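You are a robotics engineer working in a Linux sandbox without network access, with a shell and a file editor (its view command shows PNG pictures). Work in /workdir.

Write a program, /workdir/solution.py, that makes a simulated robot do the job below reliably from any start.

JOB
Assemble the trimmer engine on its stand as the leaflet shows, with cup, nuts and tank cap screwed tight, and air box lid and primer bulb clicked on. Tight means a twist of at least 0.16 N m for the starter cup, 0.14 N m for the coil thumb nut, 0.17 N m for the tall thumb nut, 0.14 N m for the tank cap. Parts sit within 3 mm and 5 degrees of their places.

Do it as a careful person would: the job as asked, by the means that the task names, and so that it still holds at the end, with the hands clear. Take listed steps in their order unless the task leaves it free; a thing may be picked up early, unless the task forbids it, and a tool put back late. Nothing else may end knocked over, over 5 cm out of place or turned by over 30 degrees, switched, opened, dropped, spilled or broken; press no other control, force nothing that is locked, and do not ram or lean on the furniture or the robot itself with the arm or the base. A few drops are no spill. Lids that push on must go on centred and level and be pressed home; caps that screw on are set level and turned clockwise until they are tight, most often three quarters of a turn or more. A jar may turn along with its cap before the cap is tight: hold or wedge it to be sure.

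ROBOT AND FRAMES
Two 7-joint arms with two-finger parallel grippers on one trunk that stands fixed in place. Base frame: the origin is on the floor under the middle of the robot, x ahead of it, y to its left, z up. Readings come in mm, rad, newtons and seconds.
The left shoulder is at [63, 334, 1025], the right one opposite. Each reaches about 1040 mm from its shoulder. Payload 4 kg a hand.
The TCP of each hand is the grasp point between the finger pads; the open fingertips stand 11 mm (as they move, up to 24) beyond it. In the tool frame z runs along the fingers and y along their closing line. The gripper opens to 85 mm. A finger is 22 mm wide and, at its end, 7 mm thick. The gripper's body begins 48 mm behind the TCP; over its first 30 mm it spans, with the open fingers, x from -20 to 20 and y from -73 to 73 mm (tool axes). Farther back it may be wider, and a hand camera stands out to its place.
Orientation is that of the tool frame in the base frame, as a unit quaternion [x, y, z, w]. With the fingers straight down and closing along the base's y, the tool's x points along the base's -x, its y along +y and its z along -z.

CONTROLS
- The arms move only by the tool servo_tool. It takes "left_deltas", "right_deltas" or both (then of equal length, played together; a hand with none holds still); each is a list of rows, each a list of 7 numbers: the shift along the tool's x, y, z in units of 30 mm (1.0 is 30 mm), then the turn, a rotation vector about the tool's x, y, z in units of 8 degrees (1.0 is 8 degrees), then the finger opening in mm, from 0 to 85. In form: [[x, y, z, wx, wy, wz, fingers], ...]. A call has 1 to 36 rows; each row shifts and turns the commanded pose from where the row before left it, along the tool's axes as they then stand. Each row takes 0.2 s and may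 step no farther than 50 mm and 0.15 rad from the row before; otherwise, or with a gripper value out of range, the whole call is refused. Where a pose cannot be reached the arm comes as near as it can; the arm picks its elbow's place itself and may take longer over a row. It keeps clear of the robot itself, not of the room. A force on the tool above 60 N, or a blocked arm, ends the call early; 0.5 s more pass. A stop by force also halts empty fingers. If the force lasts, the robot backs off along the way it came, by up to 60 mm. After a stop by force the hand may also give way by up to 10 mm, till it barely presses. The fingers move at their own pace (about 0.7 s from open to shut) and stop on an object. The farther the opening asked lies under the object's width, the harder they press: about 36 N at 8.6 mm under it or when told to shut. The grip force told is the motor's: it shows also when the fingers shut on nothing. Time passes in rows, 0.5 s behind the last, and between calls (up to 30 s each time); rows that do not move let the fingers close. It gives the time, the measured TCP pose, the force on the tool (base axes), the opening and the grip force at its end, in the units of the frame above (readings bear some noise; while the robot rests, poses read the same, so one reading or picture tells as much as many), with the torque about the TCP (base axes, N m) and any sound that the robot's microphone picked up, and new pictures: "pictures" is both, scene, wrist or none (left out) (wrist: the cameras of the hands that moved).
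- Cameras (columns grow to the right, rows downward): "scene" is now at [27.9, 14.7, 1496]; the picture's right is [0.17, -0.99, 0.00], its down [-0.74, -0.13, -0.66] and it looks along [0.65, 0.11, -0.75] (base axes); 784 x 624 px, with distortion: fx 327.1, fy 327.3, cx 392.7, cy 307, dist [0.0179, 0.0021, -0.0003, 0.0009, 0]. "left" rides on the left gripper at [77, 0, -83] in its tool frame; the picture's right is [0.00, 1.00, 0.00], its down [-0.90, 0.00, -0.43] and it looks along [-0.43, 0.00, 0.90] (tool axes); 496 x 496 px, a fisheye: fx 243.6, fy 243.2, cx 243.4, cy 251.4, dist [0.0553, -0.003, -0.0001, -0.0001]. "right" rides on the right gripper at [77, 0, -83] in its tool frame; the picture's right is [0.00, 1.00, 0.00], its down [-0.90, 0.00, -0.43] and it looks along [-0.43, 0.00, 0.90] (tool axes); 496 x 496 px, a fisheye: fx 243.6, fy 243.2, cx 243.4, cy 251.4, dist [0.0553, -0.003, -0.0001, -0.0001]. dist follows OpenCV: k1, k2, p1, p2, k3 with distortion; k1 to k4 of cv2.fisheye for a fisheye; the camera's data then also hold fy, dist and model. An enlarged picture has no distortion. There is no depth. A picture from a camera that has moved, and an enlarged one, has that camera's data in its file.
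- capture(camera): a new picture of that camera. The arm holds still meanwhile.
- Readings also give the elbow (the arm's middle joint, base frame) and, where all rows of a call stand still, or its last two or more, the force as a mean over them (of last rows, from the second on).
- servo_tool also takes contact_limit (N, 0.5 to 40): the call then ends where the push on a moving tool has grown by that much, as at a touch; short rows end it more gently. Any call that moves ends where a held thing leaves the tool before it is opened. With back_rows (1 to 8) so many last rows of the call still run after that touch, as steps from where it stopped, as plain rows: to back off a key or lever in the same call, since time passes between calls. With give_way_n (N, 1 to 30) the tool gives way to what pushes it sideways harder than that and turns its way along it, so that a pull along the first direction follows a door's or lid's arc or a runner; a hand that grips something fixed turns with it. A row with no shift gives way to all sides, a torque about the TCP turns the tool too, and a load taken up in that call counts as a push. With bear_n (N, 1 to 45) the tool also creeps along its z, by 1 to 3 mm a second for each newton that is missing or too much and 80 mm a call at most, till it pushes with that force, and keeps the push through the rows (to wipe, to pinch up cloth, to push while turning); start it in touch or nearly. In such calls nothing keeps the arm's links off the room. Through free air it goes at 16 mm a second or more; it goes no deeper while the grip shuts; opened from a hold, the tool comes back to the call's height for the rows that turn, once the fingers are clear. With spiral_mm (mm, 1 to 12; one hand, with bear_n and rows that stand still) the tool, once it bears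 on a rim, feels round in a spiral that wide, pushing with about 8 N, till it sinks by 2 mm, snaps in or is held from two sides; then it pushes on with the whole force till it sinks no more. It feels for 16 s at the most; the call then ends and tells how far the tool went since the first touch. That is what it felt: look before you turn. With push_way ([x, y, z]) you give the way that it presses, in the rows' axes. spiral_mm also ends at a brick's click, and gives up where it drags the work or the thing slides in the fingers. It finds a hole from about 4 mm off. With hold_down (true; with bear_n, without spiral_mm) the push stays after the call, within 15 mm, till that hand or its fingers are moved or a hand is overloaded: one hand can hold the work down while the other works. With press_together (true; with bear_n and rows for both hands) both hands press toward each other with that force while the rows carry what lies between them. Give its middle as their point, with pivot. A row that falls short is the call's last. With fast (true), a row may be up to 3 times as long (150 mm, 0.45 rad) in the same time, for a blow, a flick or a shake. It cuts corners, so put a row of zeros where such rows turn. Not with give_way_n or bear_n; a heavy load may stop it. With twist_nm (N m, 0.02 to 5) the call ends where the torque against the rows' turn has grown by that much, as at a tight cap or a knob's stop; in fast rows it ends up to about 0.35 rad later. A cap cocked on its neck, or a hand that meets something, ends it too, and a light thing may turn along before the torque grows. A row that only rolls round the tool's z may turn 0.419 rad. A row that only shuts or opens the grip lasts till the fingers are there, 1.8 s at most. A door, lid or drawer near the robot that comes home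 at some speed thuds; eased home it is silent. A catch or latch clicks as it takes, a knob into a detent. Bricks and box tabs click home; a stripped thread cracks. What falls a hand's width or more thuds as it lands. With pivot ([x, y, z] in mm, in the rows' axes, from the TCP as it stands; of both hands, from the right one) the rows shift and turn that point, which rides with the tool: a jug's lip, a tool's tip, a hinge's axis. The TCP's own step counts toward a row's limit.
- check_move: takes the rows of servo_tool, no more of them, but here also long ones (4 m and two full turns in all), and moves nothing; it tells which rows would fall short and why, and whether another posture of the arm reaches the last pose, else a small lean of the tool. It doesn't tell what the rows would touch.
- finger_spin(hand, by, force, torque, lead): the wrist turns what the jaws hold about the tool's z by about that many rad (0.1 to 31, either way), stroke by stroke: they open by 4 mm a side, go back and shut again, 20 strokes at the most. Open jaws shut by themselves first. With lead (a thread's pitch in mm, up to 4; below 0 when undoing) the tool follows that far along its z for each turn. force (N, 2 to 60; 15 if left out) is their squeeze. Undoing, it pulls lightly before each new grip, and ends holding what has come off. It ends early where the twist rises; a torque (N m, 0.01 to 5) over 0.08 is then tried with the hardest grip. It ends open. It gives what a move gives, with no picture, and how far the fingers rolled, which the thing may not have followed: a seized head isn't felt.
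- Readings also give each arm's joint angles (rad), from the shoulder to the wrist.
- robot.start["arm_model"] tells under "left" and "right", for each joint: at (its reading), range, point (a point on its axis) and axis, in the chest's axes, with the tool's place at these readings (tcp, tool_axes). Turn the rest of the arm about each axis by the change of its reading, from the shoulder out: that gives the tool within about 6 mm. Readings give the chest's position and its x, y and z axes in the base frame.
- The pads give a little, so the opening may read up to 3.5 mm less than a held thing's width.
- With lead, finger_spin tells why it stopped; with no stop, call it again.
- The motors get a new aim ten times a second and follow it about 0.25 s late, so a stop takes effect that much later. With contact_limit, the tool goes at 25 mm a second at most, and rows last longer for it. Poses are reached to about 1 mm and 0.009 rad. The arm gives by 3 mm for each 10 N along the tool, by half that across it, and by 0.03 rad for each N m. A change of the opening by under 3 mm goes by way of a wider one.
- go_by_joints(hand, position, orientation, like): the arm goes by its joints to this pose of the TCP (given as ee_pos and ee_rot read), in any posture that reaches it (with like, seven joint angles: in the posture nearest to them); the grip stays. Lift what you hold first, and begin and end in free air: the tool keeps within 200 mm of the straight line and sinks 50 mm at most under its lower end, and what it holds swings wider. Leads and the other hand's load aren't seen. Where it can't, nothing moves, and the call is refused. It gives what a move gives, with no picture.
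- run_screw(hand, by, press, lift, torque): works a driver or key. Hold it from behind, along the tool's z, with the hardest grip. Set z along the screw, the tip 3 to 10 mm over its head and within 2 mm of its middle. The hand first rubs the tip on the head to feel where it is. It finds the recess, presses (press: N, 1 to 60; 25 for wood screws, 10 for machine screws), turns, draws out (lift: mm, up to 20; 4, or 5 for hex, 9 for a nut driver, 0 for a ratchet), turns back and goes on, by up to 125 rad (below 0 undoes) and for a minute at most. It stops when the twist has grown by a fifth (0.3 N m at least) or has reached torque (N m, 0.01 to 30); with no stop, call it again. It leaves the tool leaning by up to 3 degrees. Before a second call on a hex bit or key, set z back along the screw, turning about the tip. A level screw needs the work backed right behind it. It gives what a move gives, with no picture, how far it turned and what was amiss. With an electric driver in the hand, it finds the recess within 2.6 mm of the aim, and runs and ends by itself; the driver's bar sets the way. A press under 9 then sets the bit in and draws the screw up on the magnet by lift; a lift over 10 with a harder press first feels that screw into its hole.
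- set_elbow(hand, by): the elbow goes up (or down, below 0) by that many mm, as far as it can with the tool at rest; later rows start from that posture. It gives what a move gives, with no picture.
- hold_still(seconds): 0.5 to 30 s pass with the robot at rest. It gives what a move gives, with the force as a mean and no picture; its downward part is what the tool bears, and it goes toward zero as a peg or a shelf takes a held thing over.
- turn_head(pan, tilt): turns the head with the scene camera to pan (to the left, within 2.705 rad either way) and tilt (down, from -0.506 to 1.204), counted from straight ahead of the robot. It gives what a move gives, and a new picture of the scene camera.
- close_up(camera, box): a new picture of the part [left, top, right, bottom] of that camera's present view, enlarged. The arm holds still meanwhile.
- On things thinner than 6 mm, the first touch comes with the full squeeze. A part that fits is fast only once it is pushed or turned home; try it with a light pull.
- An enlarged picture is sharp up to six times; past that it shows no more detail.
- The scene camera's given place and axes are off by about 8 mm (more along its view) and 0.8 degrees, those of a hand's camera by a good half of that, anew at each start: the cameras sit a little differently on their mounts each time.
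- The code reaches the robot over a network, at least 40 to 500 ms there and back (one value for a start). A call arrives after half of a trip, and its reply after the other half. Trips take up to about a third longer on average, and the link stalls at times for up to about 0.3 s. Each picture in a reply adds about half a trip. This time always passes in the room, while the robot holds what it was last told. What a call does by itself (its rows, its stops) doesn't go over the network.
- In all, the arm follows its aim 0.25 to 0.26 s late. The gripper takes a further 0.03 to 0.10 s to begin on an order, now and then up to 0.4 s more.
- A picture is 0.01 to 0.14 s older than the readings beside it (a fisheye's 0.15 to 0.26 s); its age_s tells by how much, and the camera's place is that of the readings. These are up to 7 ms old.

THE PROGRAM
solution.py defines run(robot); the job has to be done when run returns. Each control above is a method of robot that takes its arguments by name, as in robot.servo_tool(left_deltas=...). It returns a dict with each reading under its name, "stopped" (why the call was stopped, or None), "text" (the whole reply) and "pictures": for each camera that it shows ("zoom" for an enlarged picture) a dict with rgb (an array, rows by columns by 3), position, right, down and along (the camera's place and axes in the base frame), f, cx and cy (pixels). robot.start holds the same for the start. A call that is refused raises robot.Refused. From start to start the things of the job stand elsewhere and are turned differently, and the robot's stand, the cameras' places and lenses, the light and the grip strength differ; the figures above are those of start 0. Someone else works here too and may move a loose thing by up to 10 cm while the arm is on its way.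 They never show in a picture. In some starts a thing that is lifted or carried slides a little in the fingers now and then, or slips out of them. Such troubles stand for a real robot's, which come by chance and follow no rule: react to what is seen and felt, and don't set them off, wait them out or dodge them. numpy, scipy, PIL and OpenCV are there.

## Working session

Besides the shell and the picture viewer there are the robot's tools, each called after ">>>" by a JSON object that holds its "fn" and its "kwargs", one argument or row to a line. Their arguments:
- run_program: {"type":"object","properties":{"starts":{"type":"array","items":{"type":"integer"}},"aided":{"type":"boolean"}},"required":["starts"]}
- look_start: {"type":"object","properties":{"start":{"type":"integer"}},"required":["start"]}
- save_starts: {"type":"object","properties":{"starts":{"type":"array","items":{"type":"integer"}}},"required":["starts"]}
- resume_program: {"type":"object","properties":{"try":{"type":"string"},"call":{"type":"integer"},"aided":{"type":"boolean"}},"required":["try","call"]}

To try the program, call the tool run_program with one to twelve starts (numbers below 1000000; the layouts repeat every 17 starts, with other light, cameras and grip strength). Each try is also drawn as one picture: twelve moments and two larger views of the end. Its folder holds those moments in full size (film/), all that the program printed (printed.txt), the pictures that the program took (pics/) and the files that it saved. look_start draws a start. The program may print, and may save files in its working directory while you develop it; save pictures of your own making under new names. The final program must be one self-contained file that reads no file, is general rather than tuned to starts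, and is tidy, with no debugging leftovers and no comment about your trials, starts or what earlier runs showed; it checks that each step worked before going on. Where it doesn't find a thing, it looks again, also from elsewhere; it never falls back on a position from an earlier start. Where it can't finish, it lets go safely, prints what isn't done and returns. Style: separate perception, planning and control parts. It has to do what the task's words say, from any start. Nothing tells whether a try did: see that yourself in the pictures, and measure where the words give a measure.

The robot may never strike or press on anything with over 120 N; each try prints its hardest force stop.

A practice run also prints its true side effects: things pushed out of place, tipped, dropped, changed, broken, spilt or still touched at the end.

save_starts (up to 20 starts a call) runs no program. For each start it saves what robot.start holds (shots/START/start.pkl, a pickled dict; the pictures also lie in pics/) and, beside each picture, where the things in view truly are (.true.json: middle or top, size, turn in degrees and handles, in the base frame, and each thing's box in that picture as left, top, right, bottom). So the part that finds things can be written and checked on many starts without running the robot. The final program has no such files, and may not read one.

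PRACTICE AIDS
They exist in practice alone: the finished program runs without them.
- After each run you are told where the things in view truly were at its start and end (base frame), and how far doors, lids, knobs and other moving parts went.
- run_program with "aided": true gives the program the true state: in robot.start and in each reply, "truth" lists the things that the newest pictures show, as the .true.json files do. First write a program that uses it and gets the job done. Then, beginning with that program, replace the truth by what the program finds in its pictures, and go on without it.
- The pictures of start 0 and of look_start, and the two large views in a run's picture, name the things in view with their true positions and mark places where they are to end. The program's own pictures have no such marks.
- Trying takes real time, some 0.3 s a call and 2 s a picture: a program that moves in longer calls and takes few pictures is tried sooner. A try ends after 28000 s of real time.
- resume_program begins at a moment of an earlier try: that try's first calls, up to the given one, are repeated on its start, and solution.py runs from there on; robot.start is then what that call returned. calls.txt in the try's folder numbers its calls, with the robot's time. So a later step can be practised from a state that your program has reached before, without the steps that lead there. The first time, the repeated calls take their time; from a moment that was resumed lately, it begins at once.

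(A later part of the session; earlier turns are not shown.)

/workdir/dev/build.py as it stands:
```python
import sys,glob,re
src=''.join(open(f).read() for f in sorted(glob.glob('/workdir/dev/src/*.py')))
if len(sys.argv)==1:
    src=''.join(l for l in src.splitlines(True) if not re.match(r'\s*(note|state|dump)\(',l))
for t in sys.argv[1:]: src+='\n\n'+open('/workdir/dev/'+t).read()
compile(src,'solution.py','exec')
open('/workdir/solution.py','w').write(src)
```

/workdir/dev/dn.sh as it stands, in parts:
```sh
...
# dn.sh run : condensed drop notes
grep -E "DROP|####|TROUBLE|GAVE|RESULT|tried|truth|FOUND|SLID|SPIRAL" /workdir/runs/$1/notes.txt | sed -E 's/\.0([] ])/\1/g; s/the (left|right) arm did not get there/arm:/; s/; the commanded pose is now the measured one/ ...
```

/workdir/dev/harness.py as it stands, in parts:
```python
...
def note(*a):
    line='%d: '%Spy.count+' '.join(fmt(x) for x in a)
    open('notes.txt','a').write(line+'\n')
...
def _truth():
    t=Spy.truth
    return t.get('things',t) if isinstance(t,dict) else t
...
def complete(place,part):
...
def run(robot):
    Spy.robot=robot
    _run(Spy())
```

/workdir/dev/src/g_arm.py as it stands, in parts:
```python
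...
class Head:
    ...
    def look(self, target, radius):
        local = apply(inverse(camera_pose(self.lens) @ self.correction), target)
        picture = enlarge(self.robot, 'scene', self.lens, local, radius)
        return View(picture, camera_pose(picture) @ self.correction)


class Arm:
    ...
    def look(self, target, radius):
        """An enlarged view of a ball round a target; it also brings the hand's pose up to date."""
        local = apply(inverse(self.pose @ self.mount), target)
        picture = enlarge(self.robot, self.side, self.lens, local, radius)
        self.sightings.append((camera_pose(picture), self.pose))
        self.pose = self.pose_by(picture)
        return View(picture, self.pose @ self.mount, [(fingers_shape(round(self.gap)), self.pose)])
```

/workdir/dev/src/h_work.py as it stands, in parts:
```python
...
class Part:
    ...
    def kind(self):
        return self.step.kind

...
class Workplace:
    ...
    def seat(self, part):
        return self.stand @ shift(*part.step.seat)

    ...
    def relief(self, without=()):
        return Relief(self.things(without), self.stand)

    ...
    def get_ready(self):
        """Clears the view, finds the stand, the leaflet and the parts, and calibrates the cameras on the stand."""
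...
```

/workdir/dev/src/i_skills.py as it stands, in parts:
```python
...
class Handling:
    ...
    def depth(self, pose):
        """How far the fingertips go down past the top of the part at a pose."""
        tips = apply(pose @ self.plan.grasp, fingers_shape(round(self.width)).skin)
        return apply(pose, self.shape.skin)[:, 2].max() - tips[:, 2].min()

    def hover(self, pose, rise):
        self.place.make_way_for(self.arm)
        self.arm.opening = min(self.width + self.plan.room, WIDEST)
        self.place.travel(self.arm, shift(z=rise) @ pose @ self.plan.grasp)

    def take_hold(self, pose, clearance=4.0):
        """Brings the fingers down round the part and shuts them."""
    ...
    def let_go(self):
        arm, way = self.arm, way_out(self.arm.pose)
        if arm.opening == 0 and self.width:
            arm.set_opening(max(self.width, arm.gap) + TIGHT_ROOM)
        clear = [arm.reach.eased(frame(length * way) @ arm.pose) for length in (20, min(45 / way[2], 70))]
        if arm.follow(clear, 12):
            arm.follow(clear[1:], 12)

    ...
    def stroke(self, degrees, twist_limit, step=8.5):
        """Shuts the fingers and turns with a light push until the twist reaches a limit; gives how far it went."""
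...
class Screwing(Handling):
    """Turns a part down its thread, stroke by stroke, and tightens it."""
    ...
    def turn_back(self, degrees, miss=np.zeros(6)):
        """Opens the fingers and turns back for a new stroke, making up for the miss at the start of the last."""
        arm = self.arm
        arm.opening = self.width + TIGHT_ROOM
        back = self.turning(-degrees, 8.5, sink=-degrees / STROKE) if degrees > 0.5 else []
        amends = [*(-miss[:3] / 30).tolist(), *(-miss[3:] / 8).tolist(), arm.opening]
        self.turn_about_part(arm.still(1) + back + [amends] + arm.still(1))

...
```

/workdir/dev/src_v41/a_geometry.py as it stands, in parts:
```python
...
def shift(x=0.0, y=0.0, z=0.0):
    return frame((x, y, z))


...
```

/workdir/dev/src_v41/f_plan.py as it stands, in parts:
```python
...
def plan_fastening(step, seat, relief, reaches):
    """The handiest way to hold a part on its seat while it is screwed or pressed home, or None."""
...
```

>>> {"fn": "run_program", "kwargs": {
  "starts": [57,58,56],
  "aided": true
}}

```text
start 57: the program ran to its end; ended at 271 s after 136 calls; force stops 0; side effects: none; picture: runs/044_start57/film.png
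truly, at the start (base frame, mm): finned flywheel middle [579.0, 346.0, 754.0], turned -107.0 degrees; coil spacer middle [610.0, 48.0, 745.0], turned -114.0 degrees; coil spacer middle [546.0, 91.0, 745.0], turned -78.0 degrees; ignition coil middle [571.0, -88.0, 749.0], turned -102.0 degrees; fan cover middle [766.0, 357.0, 771.0], turned -72.0 degrees; pull starter middle [820.0, -161.0, 756.0], turned -74.0 degrees; pleated filter middle [703.0, -88.0, 749.0], turned -89.0 degrees; tank mount middle [640.0, 432.0, 749.0], turned -84.0 degrees; tank mount middle [526.0, 478.0, 749.0], turned -86.0 degrees; fuel tank middle [862.0, 539.0, 773.0], turned -115.0 degrees; starter cup middle [569.0, 231.0, 748.0], turned -93.0 degrees; coil thumb nut middle [549.0, 28.0, 751.0], turned -93.0 degrees; coil thumb nut middle [599.0, -8.0, 751.0], turned -95.0 degrees; tall thumb nut middle [709.0, -270.0, 752.0], turned -99.0 degrees; tall thumb nut middle [776.0, -294.0, 752.0], turned -91.0 degrees; air box lid middle [636.0, -254.0, 750.0], turned -85.0 degrees
truly, at the end (base frame, mm): finned flywheel middle [579.0, 346.0, 754.0], turned -107.0 degrees; coil spacer middle [610.0, 48.0, 745.0], turned -114.0 degrees; coil spacer middle [546.0, 91.0, 745.0], turned -78.0 degrees; ignition coil middle [571.0, -88.0, 749.0], turned -102.0 degrees; fan cover middle [766.0, 357.0, 771.0], turned -72.0 degrees; pull starter middle [820.0, -161.0, 756.0], turned -74.0 degrees; pleated filter middle [761.0, -16.0, 795.0], turned -90.0 degrees; tank mount middle [640.0, 432.0, 749.0], turned -84.0 degrees; tank mount middle [526.0, 478.0, 749.0], turned -86.0 degrees; fuel tank middle [862.0, 539.0, 773.0], turned -115.0 degrees; starter cup middle [569.0, 231.0, 748.0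], turned -93.0 degrees; coil thumb nut middle [549.0, 28.0, 751.0], turned -93.0 degrees; coil thumb nut middle [599.0, -8.0, 751.0], turned -95.0 degrees; tall thumb nut middle [709.0, -270.0, 752.0], turned -99.0 degrees; tall thumb nut middle [776.0, -294.0, 752.0], turned -91.0 degrees; air box lid middle [761.0, -16.0, 799.0], turned -90.0 degrees
primer bulb: clicked on
air box lid: clicked on
The engine is assembled.

start 58: the program ran to its end; ended at 243 s after 134 calls; force stops 0; side effects: none; picture: runs/044_start58/film.png
truly, at the start (base frame, mm): finned flywheel middle [601.0, 343.0, 754.0], turned -124.0 degrees; coil spacer middle [618.0, 59.0, 745.0], turned -56.0 degrees; coil spacer middle [573.0, 70.0, 745.0], turned -61.0 degrees; ignition coil middle [561.0, -79.0, 749.0], turned -66.0 degrees; fan cover middle [765.0, 340.0, 771.0], turned -94.0 degrees; pull starter middle [870.0, -149.0, 756.0], turned -82.0 degrees; pleated filter middle [651.0, -156.0, 749.0], turned -116.0 degrees; tank mount middle [612.0, 481.0, 749.0], turned -73.0 degrees; tank mount middle [545.0, 476.0, 749.0], turned -87.0 degrees; fuel tank middle [899.0, 517.0, 773.0], turned -62.0 degrees; starter cup middle [531.0, 234.0, 748.0], turned -80.0 degrees; coil thumb nut middle [547.0, 32.0, 751.0], turned -89.0 degrees; coil thumb nut middle [520.0, 115.0, 751.0], turned -75.0 degrees; tall thumb nut middle [758.0, -213.0, 752.0], turned -97.0 degrees; tall thumb nut middle [696.0, -336.0, 752.0], turned -115.0 degrees; air box lid middle [684.0, -239.0, 750.0], turned -96.0 degrees
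truly, at the end (base frame, mm): finned flywheel middle [601.0, 343.0, 754.0], turned -124.0 degrees; coil spacer middle [618.0, 59.0, 745.0], turned -56.0 degrees; coil spacer middle [573.0, 70.0, 745.0], turned -61.0 degrees; ignition coil middle [561.0, -79.0, 749.0], turned -66.0 degrees; fan cover middle [765.0, 340.0, 771.0], turned -94.0 degrees; pull starter middle [870.0, -149.0, 756.0], turned -82.0 degrees; pleated filter middle [761.0, -16.0, 795.0], turned -90.0 degrees; tank mount middle [612.0, 481.0, 749.0], turned -73.0 degrees; tank mount middle [545.0, 476.0, 749.0], turned -87.0 degrees; fuel tank middle [899.0, 517.0, 773.0], turned -62.0 degrees; starter cup middle [531.0, 234.0, 748.0], turned -80.0 degrees; coil thumb nut middle [547.0, 32.0, 751.0], turned -89.0 degrees; coil thumb nut middle [520.0, 115.0, 751.0], turned -75.0 degrees; tall thumb nut middle [758.0, -213.0, 752.0], turned -97.0 degrees; tall thumb nut middle [696.0, -336.0, 752.0], turned -115.0 degrees; air box lid middle [761.0, -16.0, 799.0], turned -90.0 degrees
primer bulb: clicked on
air box lid: clicked on
The engine is assembled.

start 56: the program ran to its end; ended at 349 s after 172 calls; force stops 0; side effects: none; picture: runs/044_start56/film.png
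truly, at the start (base frame, mm): finned flywheel middle [573.0, 345.0, 754.0], turned -94.0 degrees; coil spacer middle [600.0, 258.0, 745.0], turned -56.0 degrees; coil spacer middle [607.0, -9.0, 745.0], turned -97.0 degrees; ignition coil middle [579.0, -98.0, 749.0], turned -85.0 degrees; fan cover middle [747.0, 350.0, 771.0], turned -93.0 degrees; pull starter middle [861.0, -146.0, 756.0], turned -89.0 degrees; pleated filter middle [730.0, -94.0, 749.0], turned -85.0 degrees; tank mount middle [539.0, 429.0, 749.0], turned -111.0 degrees; tank mount middle [624.0, 557.0, 749.0], turned -96.0 degrees; fuel tank middle [745.0, 496.0, 773.0], turned -77.0 degrees; starter cup middle [538.0, 250.0, 748.0], turned -88.0 degrees; coil thumb nut middle [612.0, 116.0, 751.0], turned -115.0 degrees; coil thumb nut middle [522.0, 118.0, 751.0], turned -74.0 degrees; tall thumb nut middle [764.0, -228.0, 752.0], turned -84.0 degrees; tall thumb nut middle [919.0, -284.0, 752.0], turned -115.0 degrees; air box lid middle [636.0, -203.0, 750.0], turned -102.0 degrees
truly, at the end (base frame, mm): finned flywheel middle [573.0, 345.0, 754.0], turned -94.0 degrees; coil spacer middle [600.0, 258.0, 745.0], turned -56.0 degrees; coil spacer middle [607.0, -9.0, 745.0], turned -97.0 degrees; ignition coil middle [579.0, -98.0, 749.0], turned -85.0 degrees; fan cover middle [747.0, 350.0, 771.0], turned -93.0 degrees; pull starter middle [861.0, -146.0, 756.0], turned -89.0 degrees; pleated filter middle [761.0, -16.0, 795.0], turned -90.0 degrees; tank mount middle [539.0, 429.0, 749.0], turned -111.0 degrees; tank mount middle [624.0, 557.0, 749.0], turned -96.0 degrees; fuel tank middle [745.0, 496.0, 773.0], turned -77.0 degrees; starter cup middle [538.0, 250.0, 748.0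], turned -88.0 degrees; coil thumb nut middle [612.0, 116.0, 751.0], turned -115.0 degrees; coil thumb nut middle [522.0, 118.0, 751.0], turned -74.0 degrees; tall thumb nut middle [764.0, -228.0, 752.0], turned -84.0 degrees; tall thumb nut middle [919.0, -284.0, 752.0], turned -115.0 degrees; air box lid middle [761.0, -16.0, 799.0], turned -90.0 degrees
primer bulb: clicked on
air box lid: clicked on
primer bulb: came loose again
primer bulb: clicked on
air box lid: came loose again
air box lid: clicked on
The engine is assembled.
```

```bash
cd /workdir/dev && python3 build.py; for s in 57 58 56; do echo == $s; grep -E "####|TRUE|shut|pull|pressed|touch|lowered|SPIRAL|inspected|TROUBLE|CRASH|survey \[\(" ../runs/044_start$s/notes.txt | sed -E 's/ M \[[^]]*\]//; s/stopped in row.*(heard.*)/\1/; s/stopped in row.*/stop/; s/ to \[.*//' | cut -c1-130; done
```

```text
== 57
49: #### 7 primer bulb Placing right tilt 8 8 grip 21
61: lowered at [0.11 -0.55 2.1 0.41 0.05 0.33] F [0.25 1.3 0.08] 20.40 
64: inspected [0.11 -0.45 1.4 0.19 0.34 0.00] [0.97 0.97 0.97 0.51]
64: #### 7 primer bulb Pressing right tilt 8 8 grip 21
72: touch at [0.21 0.10 -0.01 0.20 0.10 0.06] F [-0.30 -1.1 3.1] 8.50 heard: snap
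74: inspected [0.10 -0.11 1.7 -0.03 0.16 0.00] [0.99 1.00 1.00 0.57]
78: #### 8 air filter Placing right tilt 16 16 grip 42
91: lowered at [-0.52 -0.26 -0.13 -0.02 -0.08 0.12] F [1.6 -0.41 3.3] 42.00 
94: inspected [-0.38 -0.18 -0.00 0.26 -0.21 -0.09] [1.0 1.0 1.0 0.67]
98: #### 9 air box lid Placing right tilt 16 16 grip 55.50
112: lowered at [0.06 0.64 4.7 -0.03 -0.08 -0.16] F [-0.23 -0.24 1.1] 55.70 
116: lowered at [-1.3 0.84 4.9 -0.04 -0.19 -0.05] F [-0.83 0.50 4.3] 55.70 
117: SPIRAL at [0.64 -0.18 1.6 1.3 -3.1 0.26] F [-1.2 0.43 7.8] 55.70 
120: inspected [0.01 -0.05 1.1 -0.16 -0.21 0.84] [0.99 0.99 0.99 0.39]
120: #### 9 air box lid Pressing right tilt 16 16 grip 55.50
128: touch at [-0.54 -0.38 0.94 0.31 0.02 0.35] F [1.2 0.30 2.1] 23.00 
129: pressed at [0.14 0.04 0.62 0.32 -0.32 0.24] F [-1.0 -1.2 8.8] 23.00 
130: pressed at [0.72 0.64 -0.50 0.32 -0.55 0.24] F [-4.6 -2.4 17.9] 22.60 heard: snap
132: inspected [-0.00 -0.17 -0.05 0.21 -0.04 0.31] [0.97 0.97 0.50 0.41]
== 58
50: #### 7 primer bulb Placing right tilt 8 8 grip 21
63: lowered at [0.19 0.25 3.0 -0.13 0.11 -0.23] F [-1.9 -0.28 0.30] 19.00 
66: inspected [0.01 -0.22 0.74 0.25 0.18 0.00] [1.00 0.97 0.97 0.53]
66: #### 7 primer bulb Pressing right tilt 8 8 grip 21
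74: touch at [0.60 0.49 0.17 0.31 0.12 0.25] F [-0.30 0.00 2.6] 7.80 heard: snap
76: inspected [0.10 -0.38 1.2 0.32 0.06 0.00] [0.99 0.99 1.0 0.65]
80: #### 8 air filter Placing right tilt 16 16 grip 42
95: lowered at [0.46 -0.07 -0.07 0.07 0.09 -0.28] F [-0.07 1.6 2.3] 41.90 
98: inspected [0.17 -0.17 0.08 0.12 -0.15 -0.22] [0.99 0.99 0.99 0.59]
102: #### 9 air box lid Placing right tilt 16 16 grip 55.50
113: lowered at [-0.78 0.50 4.7 -0.12 -0.26 -0.15] F [-1.1 -0.48 2.9] 55.40 
116: lowered at [0.10 -0.19 1.1 -0.10 -0.02 -0.04] F [-0.47 0.44 3.1] 55.40 
119: inspected [-0.14 -0.18 1.3 0.21 -0.07 -0.07] [1.00 1.00 1.00 0.43]
119: #### 9 air box lid Pressing right tilt 16 16 grip 55.50
127: touch at [1.7 -0.05 1.0 -0.05 0.13 -0.35] F [0.00 0.10 3.0] 22.60 
128: pressed at [1.6 0.43 -0.68 -0.07 0.02 -0.23] F [-1.9 -1.1 8.8] 23.10 heard: snap
130: inspected [0.27 0.40 -0.13 -0.40 0.13 -0.13] [0.99 0.99 0.53 0.43]
== 56
51: #### 7 primer bulb Placing right tilt 8 8 grip 21
63: lowered at [-0.48 -0.79 -0.06 -0.46 0.00 -0.35] F [-0.74 -1.9 3.4] 20.50 heard: snap | stop
66: inspected [-0.04 -0.29 1.6 -0.02 -0.21 0.00] [1.0 1.0 1.0 0.73]
70: #### 8 air filter Placing right tilt 20 20 grip 42
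84: lowered at [0.13 -0.20 -0.27 -0.18 -0.18 -0.38] F [-0.96 -1.2 2.4] 41.90 
87: inspected [-0.05 0.05 0.45 0.05 0.10 -0.26] [0.99 0.99 0.99 0.67]
91: #### 9 air box lid Placing right tilt 16 16 grip 55.50
105: lowered at [0.41 -0.20 4.7 0.51 0.21 -0.24] F [-0.30 -0.55 5.6] 55.60 
106: SPIRAL at [0.35 0.58 0.04 0.07 0.33 -0.06] F [-1.2 0.03 7.3] 55.60 heard: snap | stop
109: inspected [0.46 0.27 0.53 -0.02 0.05 -0.05] [0.99 0.99 0.99 0.41]
113: #### 7 primer bulb Trying right tilt 8 8 grip 21
115: TRUE []
119: shut at [-0.19 -0.50 1.2 0.03 -0.42 0.13] F [0.23 0.06 -0.02] 20.50 
120: pull at [-0.09 -0.50 1.2 0.03 -0.42 0.13] F [0.10 0.13 -1.1] 20.50 
121: pull at [-0.16 -0.47 1.2 0.10 -0.27 0.14] F [0.78 2.5 -4.1] 20.50 
122: pull at [-0.16 -0.47 1.2 0.10 -0.27 0.14] F [1.3 3.1 -5.8] 20.50 
123: pull at [0.29 -1.1 6.0 0.14 -0.38 0.13] F [-0.44 0.48 1.4] 20.50 heard: pop
127: inspected [0.24 -0.45 2.8 0.37 0.04 0.00] [0.97 0.99 0.97 0.99]
127: TRUE []
127: #### 9 air box lid Trying right tilt 16 16 grip 55.50
129: TRUE [(799.0, [789.0, 809.0])]
133: shut at [-0.23 -0.49 0.18 0.15 0.02 -0.32] F [-0.62 -2.4 2.1] 55.70 
134: pull at [-0.23 -0.49 0.18 0.15 0.02 -0.32] F [-0.07 -2.5 0.84] 55.70 
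135: pull at [-0.23 -0.49 0.18 0.15 0.02 -0.32] F [0.65 -2.5 -0.64] 55.70 
136: pull at [-0.23 -0.49 0.18 0.15 0.02 -0.32] F [1.1 -2.5 -2.1] 55.70 
137: pull at [-0.23 -0.49 0.18 0.15 0.02 -0.32] F [1.5 -2.1 -3.3] 55.70 
138: pull at [-0.73 1.3 5.3 0.13 0.02 -0.21] F [0.49 0.07 1.1] 55.70 heard: pop
142: inspected [-0.20 -0.47 1.6 0.15 0.10 -0.39] [0.99 0.99 0.99 0.54]
142: TRUE [(800.0, [790.0, 810.0])]
146: survey [('primer bulb', None)]
159: #### 9 air box lid Pressing right tilt 16 16 grip 55.50
164: pressed at [-1.0 -0.16 0.41 -0.23 -0.44 -0.14] F [-2.9 -1.4 6.0] 55.50 
165: pressed at [-1.6 -0.72 -0.49 -0.34 -0.44 -0.16] F [-6.4 -3.1 12.8] 55.50 heard: snap
168: inspected [-0.32 -0.23 0.34 -0.04 -0.02 -0.30] [0.99 0.99 0.99 0.41]
```

```bash
cd /workdir/dev && cp ../solution.py solution_044.py; rm -rf src_v44; cp -r src src_v44; ls x*.py; grep -l -E "twist_nm" x*.py; sed -n 1,60p x7.py; grep -n -E "STROKE|FIRST_TURN|TIGHT_ROOM" src/[a-h]*.py | head; grep -E "stroke|back" ../runs/033_start51/notes.txt | cut -c1-210 | head -24
```

```text
x1.py
x10.py
x11.py
x12.py
x13.py
x2.py
x3.py
x4.py
x7.py
x8.py
x9.py
x_survey.py
x7.py
def _yaw(h):
    h.look(h.plan.goal); c=h.plan.goal[:3,3]
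    t=[x for x in _truth() if 'nut' in x['name'] and np.hypot(x['centre'][0]-c[0],x['centre'][1]-c[1])<6]
    return t[0]['yaw'] if t else None
def _tighten(h):
    arm=h.arm; home=shift(z=1)@h.plan.goal@h.plan.grasp; axis=shift(z=1)@h.plan.goal; hold=h.hold
    def trial(tag,step,thr,off,deg=76,**k):
        arm.opening=h.width+7; arm.follow([home@off],10,rest=2); arm.home_in(home@off)
        h.hold=inverse(arm.pose)@axis; before=arm.pose
        arm.opening=0.0
        st=h.turn_about_part(arm.still(1)+h.turning(deg,step),twist_nm=thr,**k)
        t=wrap(heading(before)-heading(arm.pose)); tw=h.twist_felt(); g=arm.gap; f=arm.force
        h.turn_back(max(t,0))
        note('XX',tag,thr,'STOP' if st else '-',round(t),'twist %.2f'%tw,g,'yaw',_yaw(h),f)
        return bool(st)
    note('XX start',h.part.kind.name,_yaw(h))
    thrs=[0.08,0.11,0.14,0.16,0.18,0.2,0.22,0.25,0.28,0.32,0.36]; k0=0
    for tag,step,off,k in (('slow',2.2,np.eye(4),{}),('norm',8.5,np.eye(4),{}),('shallow',8.5,shift(z=-3),{}),('deep',8.5,shift(z=3),{}),
                           ('aside+',8.5,shift(x=5),{}),('aside-',8.5,shift(x=-5),{}),('fast',19,np.eye(4),dict(fast=True))):
        for j in range(k0,len(thrs)):
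            if not trial(tag,step,thrs[j],off,**k): break
        k0=max(0,j-2)
    h.hold=hold
    return True
def _work(self):
    step, home = self.part.step, shift(z=1) @ self.plan.goal
    self.hover(home, self.depth(home) + step.rest + 10)
    self.take_hold(home, step.rest + 4)
    for _ in range(40):
        miss = untwist(inverse(home @ self.plan.grasp) @ self.arm.pose)
        turned = self.stroke(STROKE, 0.08 if _>14 else 0.14)
        self.turn_back(turned, 0.7 * miss)
        if turned<STROKE and _>17: break
    self.part.fast=_tighten(self)
    self.let_go(); self.inspect(0.0)
Screwing.work=_work
def assemble(place):
    place.get_ready()
    for k in (2,3,4,5,14,15,16):
        if not _complete(place,place.parts[k]): break
src/f_plan.py:100:APPROACH_ROOM, TIGHT_ROOM = 11.0, 7.0
src/f_plan.py:102:FIRST_TURN, SLOW_STROKE, STROKE = 40, 60, 90
src/f_plan.py:139:                           (grip.width, grip.width + TIGHT_ROOM), rise)
src/f_plan.py:150:        placing = seat_costs(reaches[side], relief, seat, grip, tilt, FIRST_TURN * bool(step.thread), step.entry + 12)
src/f_plan.py:165:        working = seat_costs(reaches[side], relief, seat, grip, tilt, STROKE * bool(step.thread), 25)
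src/f_plan.py:185:        return awkwardness(reach, relief, pose @ self.grasp, (self.grip.width, self.grip.width + TIGHT_ROOM), HOVER)
src/f_plan.py:322:                    best, lowest = Plan(side, pinch.grip, pinch.grasp, goal, TIGHT_ROOM), taking + cost
src/f_plan.py:348:        return (awkwardness(reach, relief, goal @ plan.grasp, (plan.grip.width, plan.grip.width + TIGHT_ROOM), HOVER)
129: stroke 0.16 at [-0.17 0.35 4.7 0.05 0.28 -39.8] F [-1.3 1.1 3.6] M [0.03 0.10 0.07] 35.00 
```

```bash
cd /workdir/dev && cat > x14.py <<'EOF'
import os,re
_start=int(re.findall(r'start(\d+)',os.getcwd()+' start0')[0])
def _yaw(h):
    h.look(h.plan.goal); c=h.plan.goal[:3,3]; key=h.part.kind.name.split()[-1]
    t=[x for x in _truth() if key in x['name'] and np.hypot(x['centre'][0]-c[0],x['centre'][1]-c[1])<6]
    return (t[0]['yaw'],t[0]['centre'][2]) if t else None
class Audit(Screwing):
    def work(self):
        step, home = self.part.step, shift(z=1) @ self.plan.goal
        self.hover(home, self.depth(home) + step.rest + 10)
        note('AUDIT yaw',_yaw(self))
        self.take_hold(home, step.rest + 4)
        for thr in (0.07,0.11,step.thread.tight,0.22,0.3):
            t=self.stroke(40,thr,step=1.2); self.turn_back(t)
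            note('AUDIT',thr,'hand turned',t,'yaw',_yaw(self))
        self.let_go()
_tighten=Screwing.tighten
def _t(self):
    note('AUDIT before tighten',_yaw(self)); r=_tighten(self); note('AUDIT after tighten',_yaw(self)); return r
Screwing.tighten=_t
def assemble(place):
    place.get_ready()
    for k in {59:(14,15,16),56:(2,3,4,5),57:(0,1,10,11,12,13)}[_start]:
        part=place.parts[k]; complete(place,part)
        if part.step.thread:
            with suppress(Trouble): Audit(place,part,plan_fastening(part.step,place.seat(part),place.relief(without=[part]),place.reaches)).run()
EOF
python3 build.py harness.py x14.py
```

```text
(no output)
```

>>> {"fn": "run_program", "kwargs": {
  "starts": [59,56,57],
  "aided": true
}}

```text
start 59: the program ran to its end; ended at 504 s after 184 calls; force stops 0; side effects: none; picture: runs/045_start59/film.png
truly, at the start (base frame, mm): finned flywheel middle [570.0, 332.0, 754.0], turned -77.0 degrees; coil spacer middle [598.0, 167.0, 745.0], turned -82.0 degrees; coil spacer middle [558.0, -1.0, 745.0], turned -104.0 degrees; ignition coil middle [541.0, -115.0, 749.0], turned -70.0 degrees; fan cover middle [737.0, 358.0, 771.0], turned -97.0 degrees; pull starter middle [790.0, -174.0, 756.0], turned -86.0 degrees; pleated filter middle [683.0, -164.0, 749.0], turned -79.0 degrees; tank mount middle [572.0, 428.0, 749.0], turned -97.0 degrees; tank mount middle [642.0, 569.0, 749.0], turned -59.0 degrees; fuel tank middle [758.0, 510.0, 773.0], turned -116.0 degrees; starter cup middle [552.0, 228.0, 748.0], turned -78.0 degrees; coil thumb nut middle [609.0, -82.0, 751.0], turned -74.0 degrees; coil thumb nut middle [552.0, 42.0, 751.0], turned -65.0 degrees; tall thumb nut middle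 [744.0, -306.0, 752.0], turned -111.0 degrees; tall thumb nut middle [809.0, -333.0, 752.0], turned -98.0 degrees; air box lid middle [628.0, -246.0, 750.0], turned -118.0 degrees
truly, at the end (base frame, mm): finned flywheel middle [570.0, 332.0, 754.0], turned -77.0 degrees; coil spacer middle [598.0, 167.0, 745.0], turned -82.0 degrees; coil spacer middle [558.0, -1.0, 745.0], turned -104.0 degrees; ignition coil middle [541.0, -115.0, 749.0], turned -70.0 degrees; fan cover middle [716.0, 100.0, 832.0], turned -89.0 degrees; pull starter middle [682.0, 100.0, 869.0], turned -90.0 degrees; pleated filter middle [683.0, -164.0, 749.0], turned -79.0 degrees; tank mount middle [572.0, 428.0, 749.0], turned -97.0 degrees; tank mount middle [642.0, 569.0, 749.0], turned -59.0 degrees; fuel tank middle [758.0, 510.0, 773.0], turned -116.0 degrees; starter cup middle [552.0, 228.0, 748.0], turned -78.0 degrees; coil thumb nut middle [609.0, -82.0, 751.0], turned -74.0 degrees; coil thumb nut middle [552.0, 42.0, 751.0], turned -65.0 degrees; tall thumb nut middle [744.0, -306.0, 752.0], turned -111.0 degrees; tall thumb nut middle [695.0, 164.0, 871.0], turned -115.0 degrees; air box lid middle [628.0, -246.0, 750.0], turned -118.0 degrees
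tall thumb nut: tightened to 0.27 N m or more
Not done: flywheel, starter cup, coil spacer, coil spacer, ignition coil, coil thumb nut, coil thumb nut, primer bulb, air filter, air box lid, tank mount, tank mount, fuel tank, tank cap, tall thumb nut

start 56: the program ran to its end; ended at 496 s after 209 calls; force stops 0; side effects: none; picture: runs/045_start56/film.png
truly, at the start (base frame, mm): finned flywheel middle [573.0, 345.0, 754.0], turned -94.0 degrees; coil spacer middle [600.0, 258.0, 745.0], turned -56.0 degrees; coil spacer middle [607.0, -9.0, 745.0], turned -97.0 degrees; ignition coil middle [579.0, -98.0, 749.0], turned -85.0 degrees; fan cover middle [747.0, 350.0, 771.0], turned -93.0 degrees; pull starter middle [861.0, -146.0, 756.0], turned -89.0 degrees; pleated filter middle [730.0, -94.0, 749.0], turned -85.0 degrees; tank mount middle [539.0, 429.0, 749.0], turned -111.0 degrees; tank mount middle [624.0, 557.0, 749.0], turned -96.0 degrees; fuel tank middle [745.0, 496.0, 773.0], turned -77.0 degrees; starter cup middle [538.0, 250.0, 748.0], turned -88.0 degrees; coil thumb nut middle [612.0, 116.0, 751.0], turned -115.0 degrees; coil thumb nut middle [522.0, 118.0, 751.0], turned -74.0 degrees; tall thumb nut middle [764.0, -228.0, 752.0], turned -84.0 degrees; tall thumb nut middle [919.0, -284.0, 752.0], turned -115.0 degrees; air box lid middle [636.0, -203.0, 750.0], turned -102.0 degrees
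truly, at the end (base frame, mm): finned flywheel middle [573.0, 345.0, 754.0], turned -94.0 degrees; coil spacer middle [757.0, 126.0, 805.0], turned 49.0 degrees; coil spacer middle [757.0, 74.0, 805.0], turned -96.0 degrees; ignition coil middle [757.0, 100.0, 819.0], turned -90.0 degrees; fan cover middle [747.0, 350.0, 771.0], turned -93.0 degrees; pull starter middle [861.0, -146.0, 756.0], turned -89.0 degrees; pleated filter middle [730.0, -94.0, 749.0], turned -85.0 degrees; tank mount middle [539.0, 429.0, 749.0], turned -111.0 degrees; tank mount middle [624.0, 557.0, 749.0], turned -96.0 degrees; fuel tank middle [745.0, 496.0, 773.0], turned -77.0 degrees; starter cup middle [538.0, 250.0, 748.0], turned -88.0 degrees; coil thumb nut middle [612.0, 116.0, 751.0], turned -115.0 degrees; coil thumb nut middle [757.0, 126.0, 829.0], turned -86.0 degrees; tall thumb nut middle [764.0, -228.0, 752.0], turned -84.0 degrees; tall thumb nut middle [919.0, -284.0, 752.0], turned -115.0 degrees; air box lid middle [636.0, -203.0, 750.0], turned -102.0 degrees
coil spacer: the fingers did not shut on it
coil thumb nut: tightened to 0.22 N m or more
Not done: flywheel, starter cup, coil thumb nut, primer bulb, air filter, air box lid, tank mount, tank mount, fuel tank, tank cap, fan cover, pull starter, tall thumb nut, tall thumb nut

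start 57: the program ran to its end; ended at 527 s after 262 calls; force stops 0; side effects: none; picture: runs/045_start57/film.png
truly, at the start (base frame, mm): finned flywheel middle [579.0, 346.0, 754.0], turned -107.0 degrees; coil spacer middle [610.0, 48.0, 745.0], turned -114.0 degrees; coil spacer middle [546.0, 91.0, 745.0], turned -78.0 degrees; ignition coil middle [571.0, -88.0, 749.0], turned -102.0 degrees; fan cover middle [766.0, 357.0, 771.0], turned -72.0 degrees; pull starter middle [820.0, -161.0, 756.0], turned -74.0 degrees; pleated filter middle [703.0, -88.0, 749.0], turned -89.0 degrees; tank mount middle [640.0, 432.0, 749.0], turned -84.0 degrees; tank mount middle [526.0, 478.0, 749.0], turned -86.0 degrees; fuel tank middle [862.0, 539.0, 773.0], turned -115.0 degrees; starter cup middle [569.0, 231.0, 748.0], turned -93.0 degrees; coil thumb nut middle [549.0, 28.0, 751.0], turned -93.0 degrees; coil thumb nut middle [599.0, -8.0, 751.0], turned -95.0 degrees; tall thumb nut middle [709.0, -270.0, 752.0], turned -99.0 degrees; tall thumb nut middle [776.0, -294.0, 752.0], turned -91.0 degrees; air box lid middle [636.0, -254.0, 750.0], turned -85.0 degrees
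truly, at the end (base frame, mm): finned flywheel middle [695.0, 100.0, 817.0], turned -126.0 degrees; coil spacer middle [610.0, 48.0, 745.0], turned -114.0 degrees; coil spacer middle [546.0, 91.0, 745.0], turned -78.0 degrees; ignition coil middle [571.0, -88.0, 749.0], turned -102.0 degrees; fan cover middle [766.0, 357.0, 771.0], turned -72.0 degrees; pull starter middle [820.0, -161.0, 756.0], turned -74.0 degrees; pleated filter middle [703.0, -88.0, 749.0], turned -89.0 degrees; tank mount middle [661.0, 222.0, 769.0], turned -92.0 degrees; tank mount middle [769.0, 222.0, 769.0], turned -92.0 degrees; fuel tank middle [715.0, 222.0, 801.0], turned -92.0 degrees; starter cup middle [695.0, 100.0, 840.0], turned -83.0 degrees; coil thumb nut middle [549.0, 28.0, 751.0], turned -93.0 degrees; coil thumb nut middle [599.0, -8.0, 751.0], turned -95.0 degrees; tall thumb nut middle [709.0, -270.0, 752.0], turned -99.0 degrees; tall thumb nut middle [776.0, -294.0, 752.0], turned -91.0 degrees; air box lid middle [636.0, -254.0, 750.0], turned -85.0 degrees
starter cup: tightened to 0.26 N m or more
tank mount: it is not where it was
tank cap: tightened to 0.22 N m or more
Not done: coil spacer, coil spacer, ignition coil, coil thumb nut, coil thumb nut, primer bulb, air filter, air box lid, fan cover, pull starter, tall thumb nut, tall thumb nut
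```

```bash
cd /workdir/dev && python3 build.py; for s in 59 56 57; do echo == $s; grep -E "AUDIT|stroke|TROUBLE|CRASH" ../runs/045_start$s/notes.txt | grep -B2 -E "AUDIT|TROUBLE|CRASH" | sed -E 's/stopped in row.*/STOP/; s/ at \[[^]]* ([-0-9.]+)\]/ at \1/; s/ F \[[^]]*\]//' | cut -c1-130; done
```

```text
== 59
154: stroke 0.17 at -90.2 M [0.08 0.02 0.04] 23.50 
156: stroke 0.17 at -17.8 M [0.01 -0.01 -0.07] 23.60 STOP
158: AUDIT before tighten (-93.0, 871.0)
159: stroke 0.27 at -36.5 M [-0.06 -0.01 0.00] 23.30 STOP
160: AUDIT after tighten (-110.0, 871.0)
165: AUDIT yaw (-110.0, 871.0)
168: stroke 0.07 at -1.4 M [0.08 0.03 -0.15] 23.80 STOP
170: AUDIT 0.07 hand turned 1.56 yaw (-109.0, 871.0)
171: stroke 0.11 at -1.4 M [-0.07 0.05 -0.01] 23.00 STOP
173: AUDIT 0.11 hand turned 1.79 yaw (-109.0, 871.0)
174: stroke 0.17 at -2.9 M [0.07 0.03 0.05] 23.30 STOP
176: AUDIT 0.17 hand turned 3.37 yaw (-109.0, 871.0)
177: stroke 0.22 at -5.5 M [-0.05 0.00 -0.13] 23.50 STOP
179: AUDIT 0.22 hand turned 5.86 yaw (-110.0, 871.0)
180: stroke 0.30 at -12.3 M [0.01 -0.01 -0.11] 23.30 STOP
182: AUDIT 0.30 hand turned 12.75 yaw (-115.0, 871.0)
== 56
58: TROUBLE the fingers did not shut on it
--
179: stroke 0.14 at -90.0 M [0.03 0.04 0.01] 20.10 
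181: stroke 0.14 at -48.4 M [-0.05 0.00 -0.05] 19.50 STOP
183: AUDIT before tighten (-72.0, 829.0)
184: stroke 0.22 at -5.3 M [0.04 0.02 0.03] 19.70 STOP
185: AUDIT after tighten (-79.0, 829.0)
190: AUDIT yaw (-79.0, 829.0)
193: stroke 0.07 at 0.26 M [0.01 0.00 0.10] 19.00 STOP
195: AUDIT 0.07 hand turned -0.26 yaw (-79.0, 829.0)
196: stroke 0.11 at 0.37 M [0.00 -0.04 0.09] 18.70 STOP
198: AUDIT 0.11 hand turned -0.11 yaw (-79.0, 829.0)
199: stroke 0.14 at 0.48 M [0.00 0.01 0.02] 19.00 STOP
201: AUDIT 0.14 hand turned -0.08 yaw (-79.0, 829.0)
202: stroke 0.22 at -0.01 M [-0.01 -0.03 -0.08] 18.30 STOP
204: AUDIT 0.22 hand turned 0.47 yaw (-81.0, 829.0)
205: stroke 0.30 at -5.2 M [0.05 -0.01 -0.03] 19.00 STOP
207: AUDIT 0.30 hand turned 5.17 yaw (-86.0, 829.0)
== 57
108: stroke 0.16 at -90.2 M [-0.02 0.05 -0.01] 35.60 
110: stroke 0.16 at -33.0 M [-0.10 0.00 -0.01] 35.50 STOP
112: AUDIT before tighten (-74.0, 840.0)
113: stroke 0.26 at -2.0 M [-0.05 0.02 -0.29] 34.80 STOP
114: AUDIT after tighten (-76.0, 840.0)
119: AUDIT yaw (-76.0, 840.0)
122: stroke 0.07 at -0.24 M [0.02 0.01 -0.10] 35.00 STOP
124: AUDIT 0.07 hand turned 0.23 yaw (-76.0, 840.0)
125: stroke 0.11 at -0.82 M [0.02 0.03 -0.19] 34.90 STOP
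127: AUDIT 0.11 hand turned 0.50 yaw (-76.0, 840.0)
128: stroke 0.16 at -0.85 M [-0.01 0.01 -0.18] 34.80 STOP
130: AUDIT 0.16 hand turned 0.54 yaw (-76.0, 840.0)
131: stroke 0.22 at -0.96 M [-0.03 -0.02 -0.08] 34.80 STOP
133: AUDIT 0.22 hand turned 0.97 yaw (-77.0, 840.0)
134: stroke 0.30 at -9.0 M [0.01 -0.01 -0.12] 34.80 STOP
136: AUDIT 0.30 hand turned 8.93 yaw (-83.0, 840.0)
140: TROUBLE it is not where it was
--
232: stroke 0.14 at -89.9 M [0.05 0.08 -0.02] 42.00 
234: stroke 0.14 at -36.5 M [0.04 0.00 -0.14] 42.00 STOP
236: AUDIT before tighten None
237: stroke 0.22 at -6.2 M [-0.02 0.00 0.02] 41.90 STOP
238: AUDIT after tighten None
243: AUDIT yaw None
246: stroke 0.07 at -0.83 M [0.03 0.01 0.02] 41.10 STOP
248: AUDIT 0.07 hand turned 0.98 yaw None
249: stroke 0.11 at -1.2 M [-0.01 -0.04 0.02] 41.00 STOP
251: AUDIT 0.11 hand turned 1.23 yaw None
252: stroke 0.14 at -0.82 M [0.00 0.00 -0.03] 41.20 STOP
254: AUDIT 0.14 hand turned 0.76 yaw None
255: stroke 0.22 at -0.93 M [0.01 -0.01 0.01] 40.90 STOP
257: AUDIT 0.22 hand turned 0.84 yaw None
258: stroke 0.30 at -4.7 M [0.01 0.02 0.16] 40.90 STOP
260: AUDIT 0.30 hand turned 4.66 yaw None
```

```bash
cd /workdir/dev && python3 build.py && cmp ../solution.py solution_044.py && md5sum ../solution.py && grep -cE "note\(|dump\(|open\(|state\(|truth" ../solution.py
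```

```text
961ffe4870b0c296600a83ace8813656  ../solution.py
0
```

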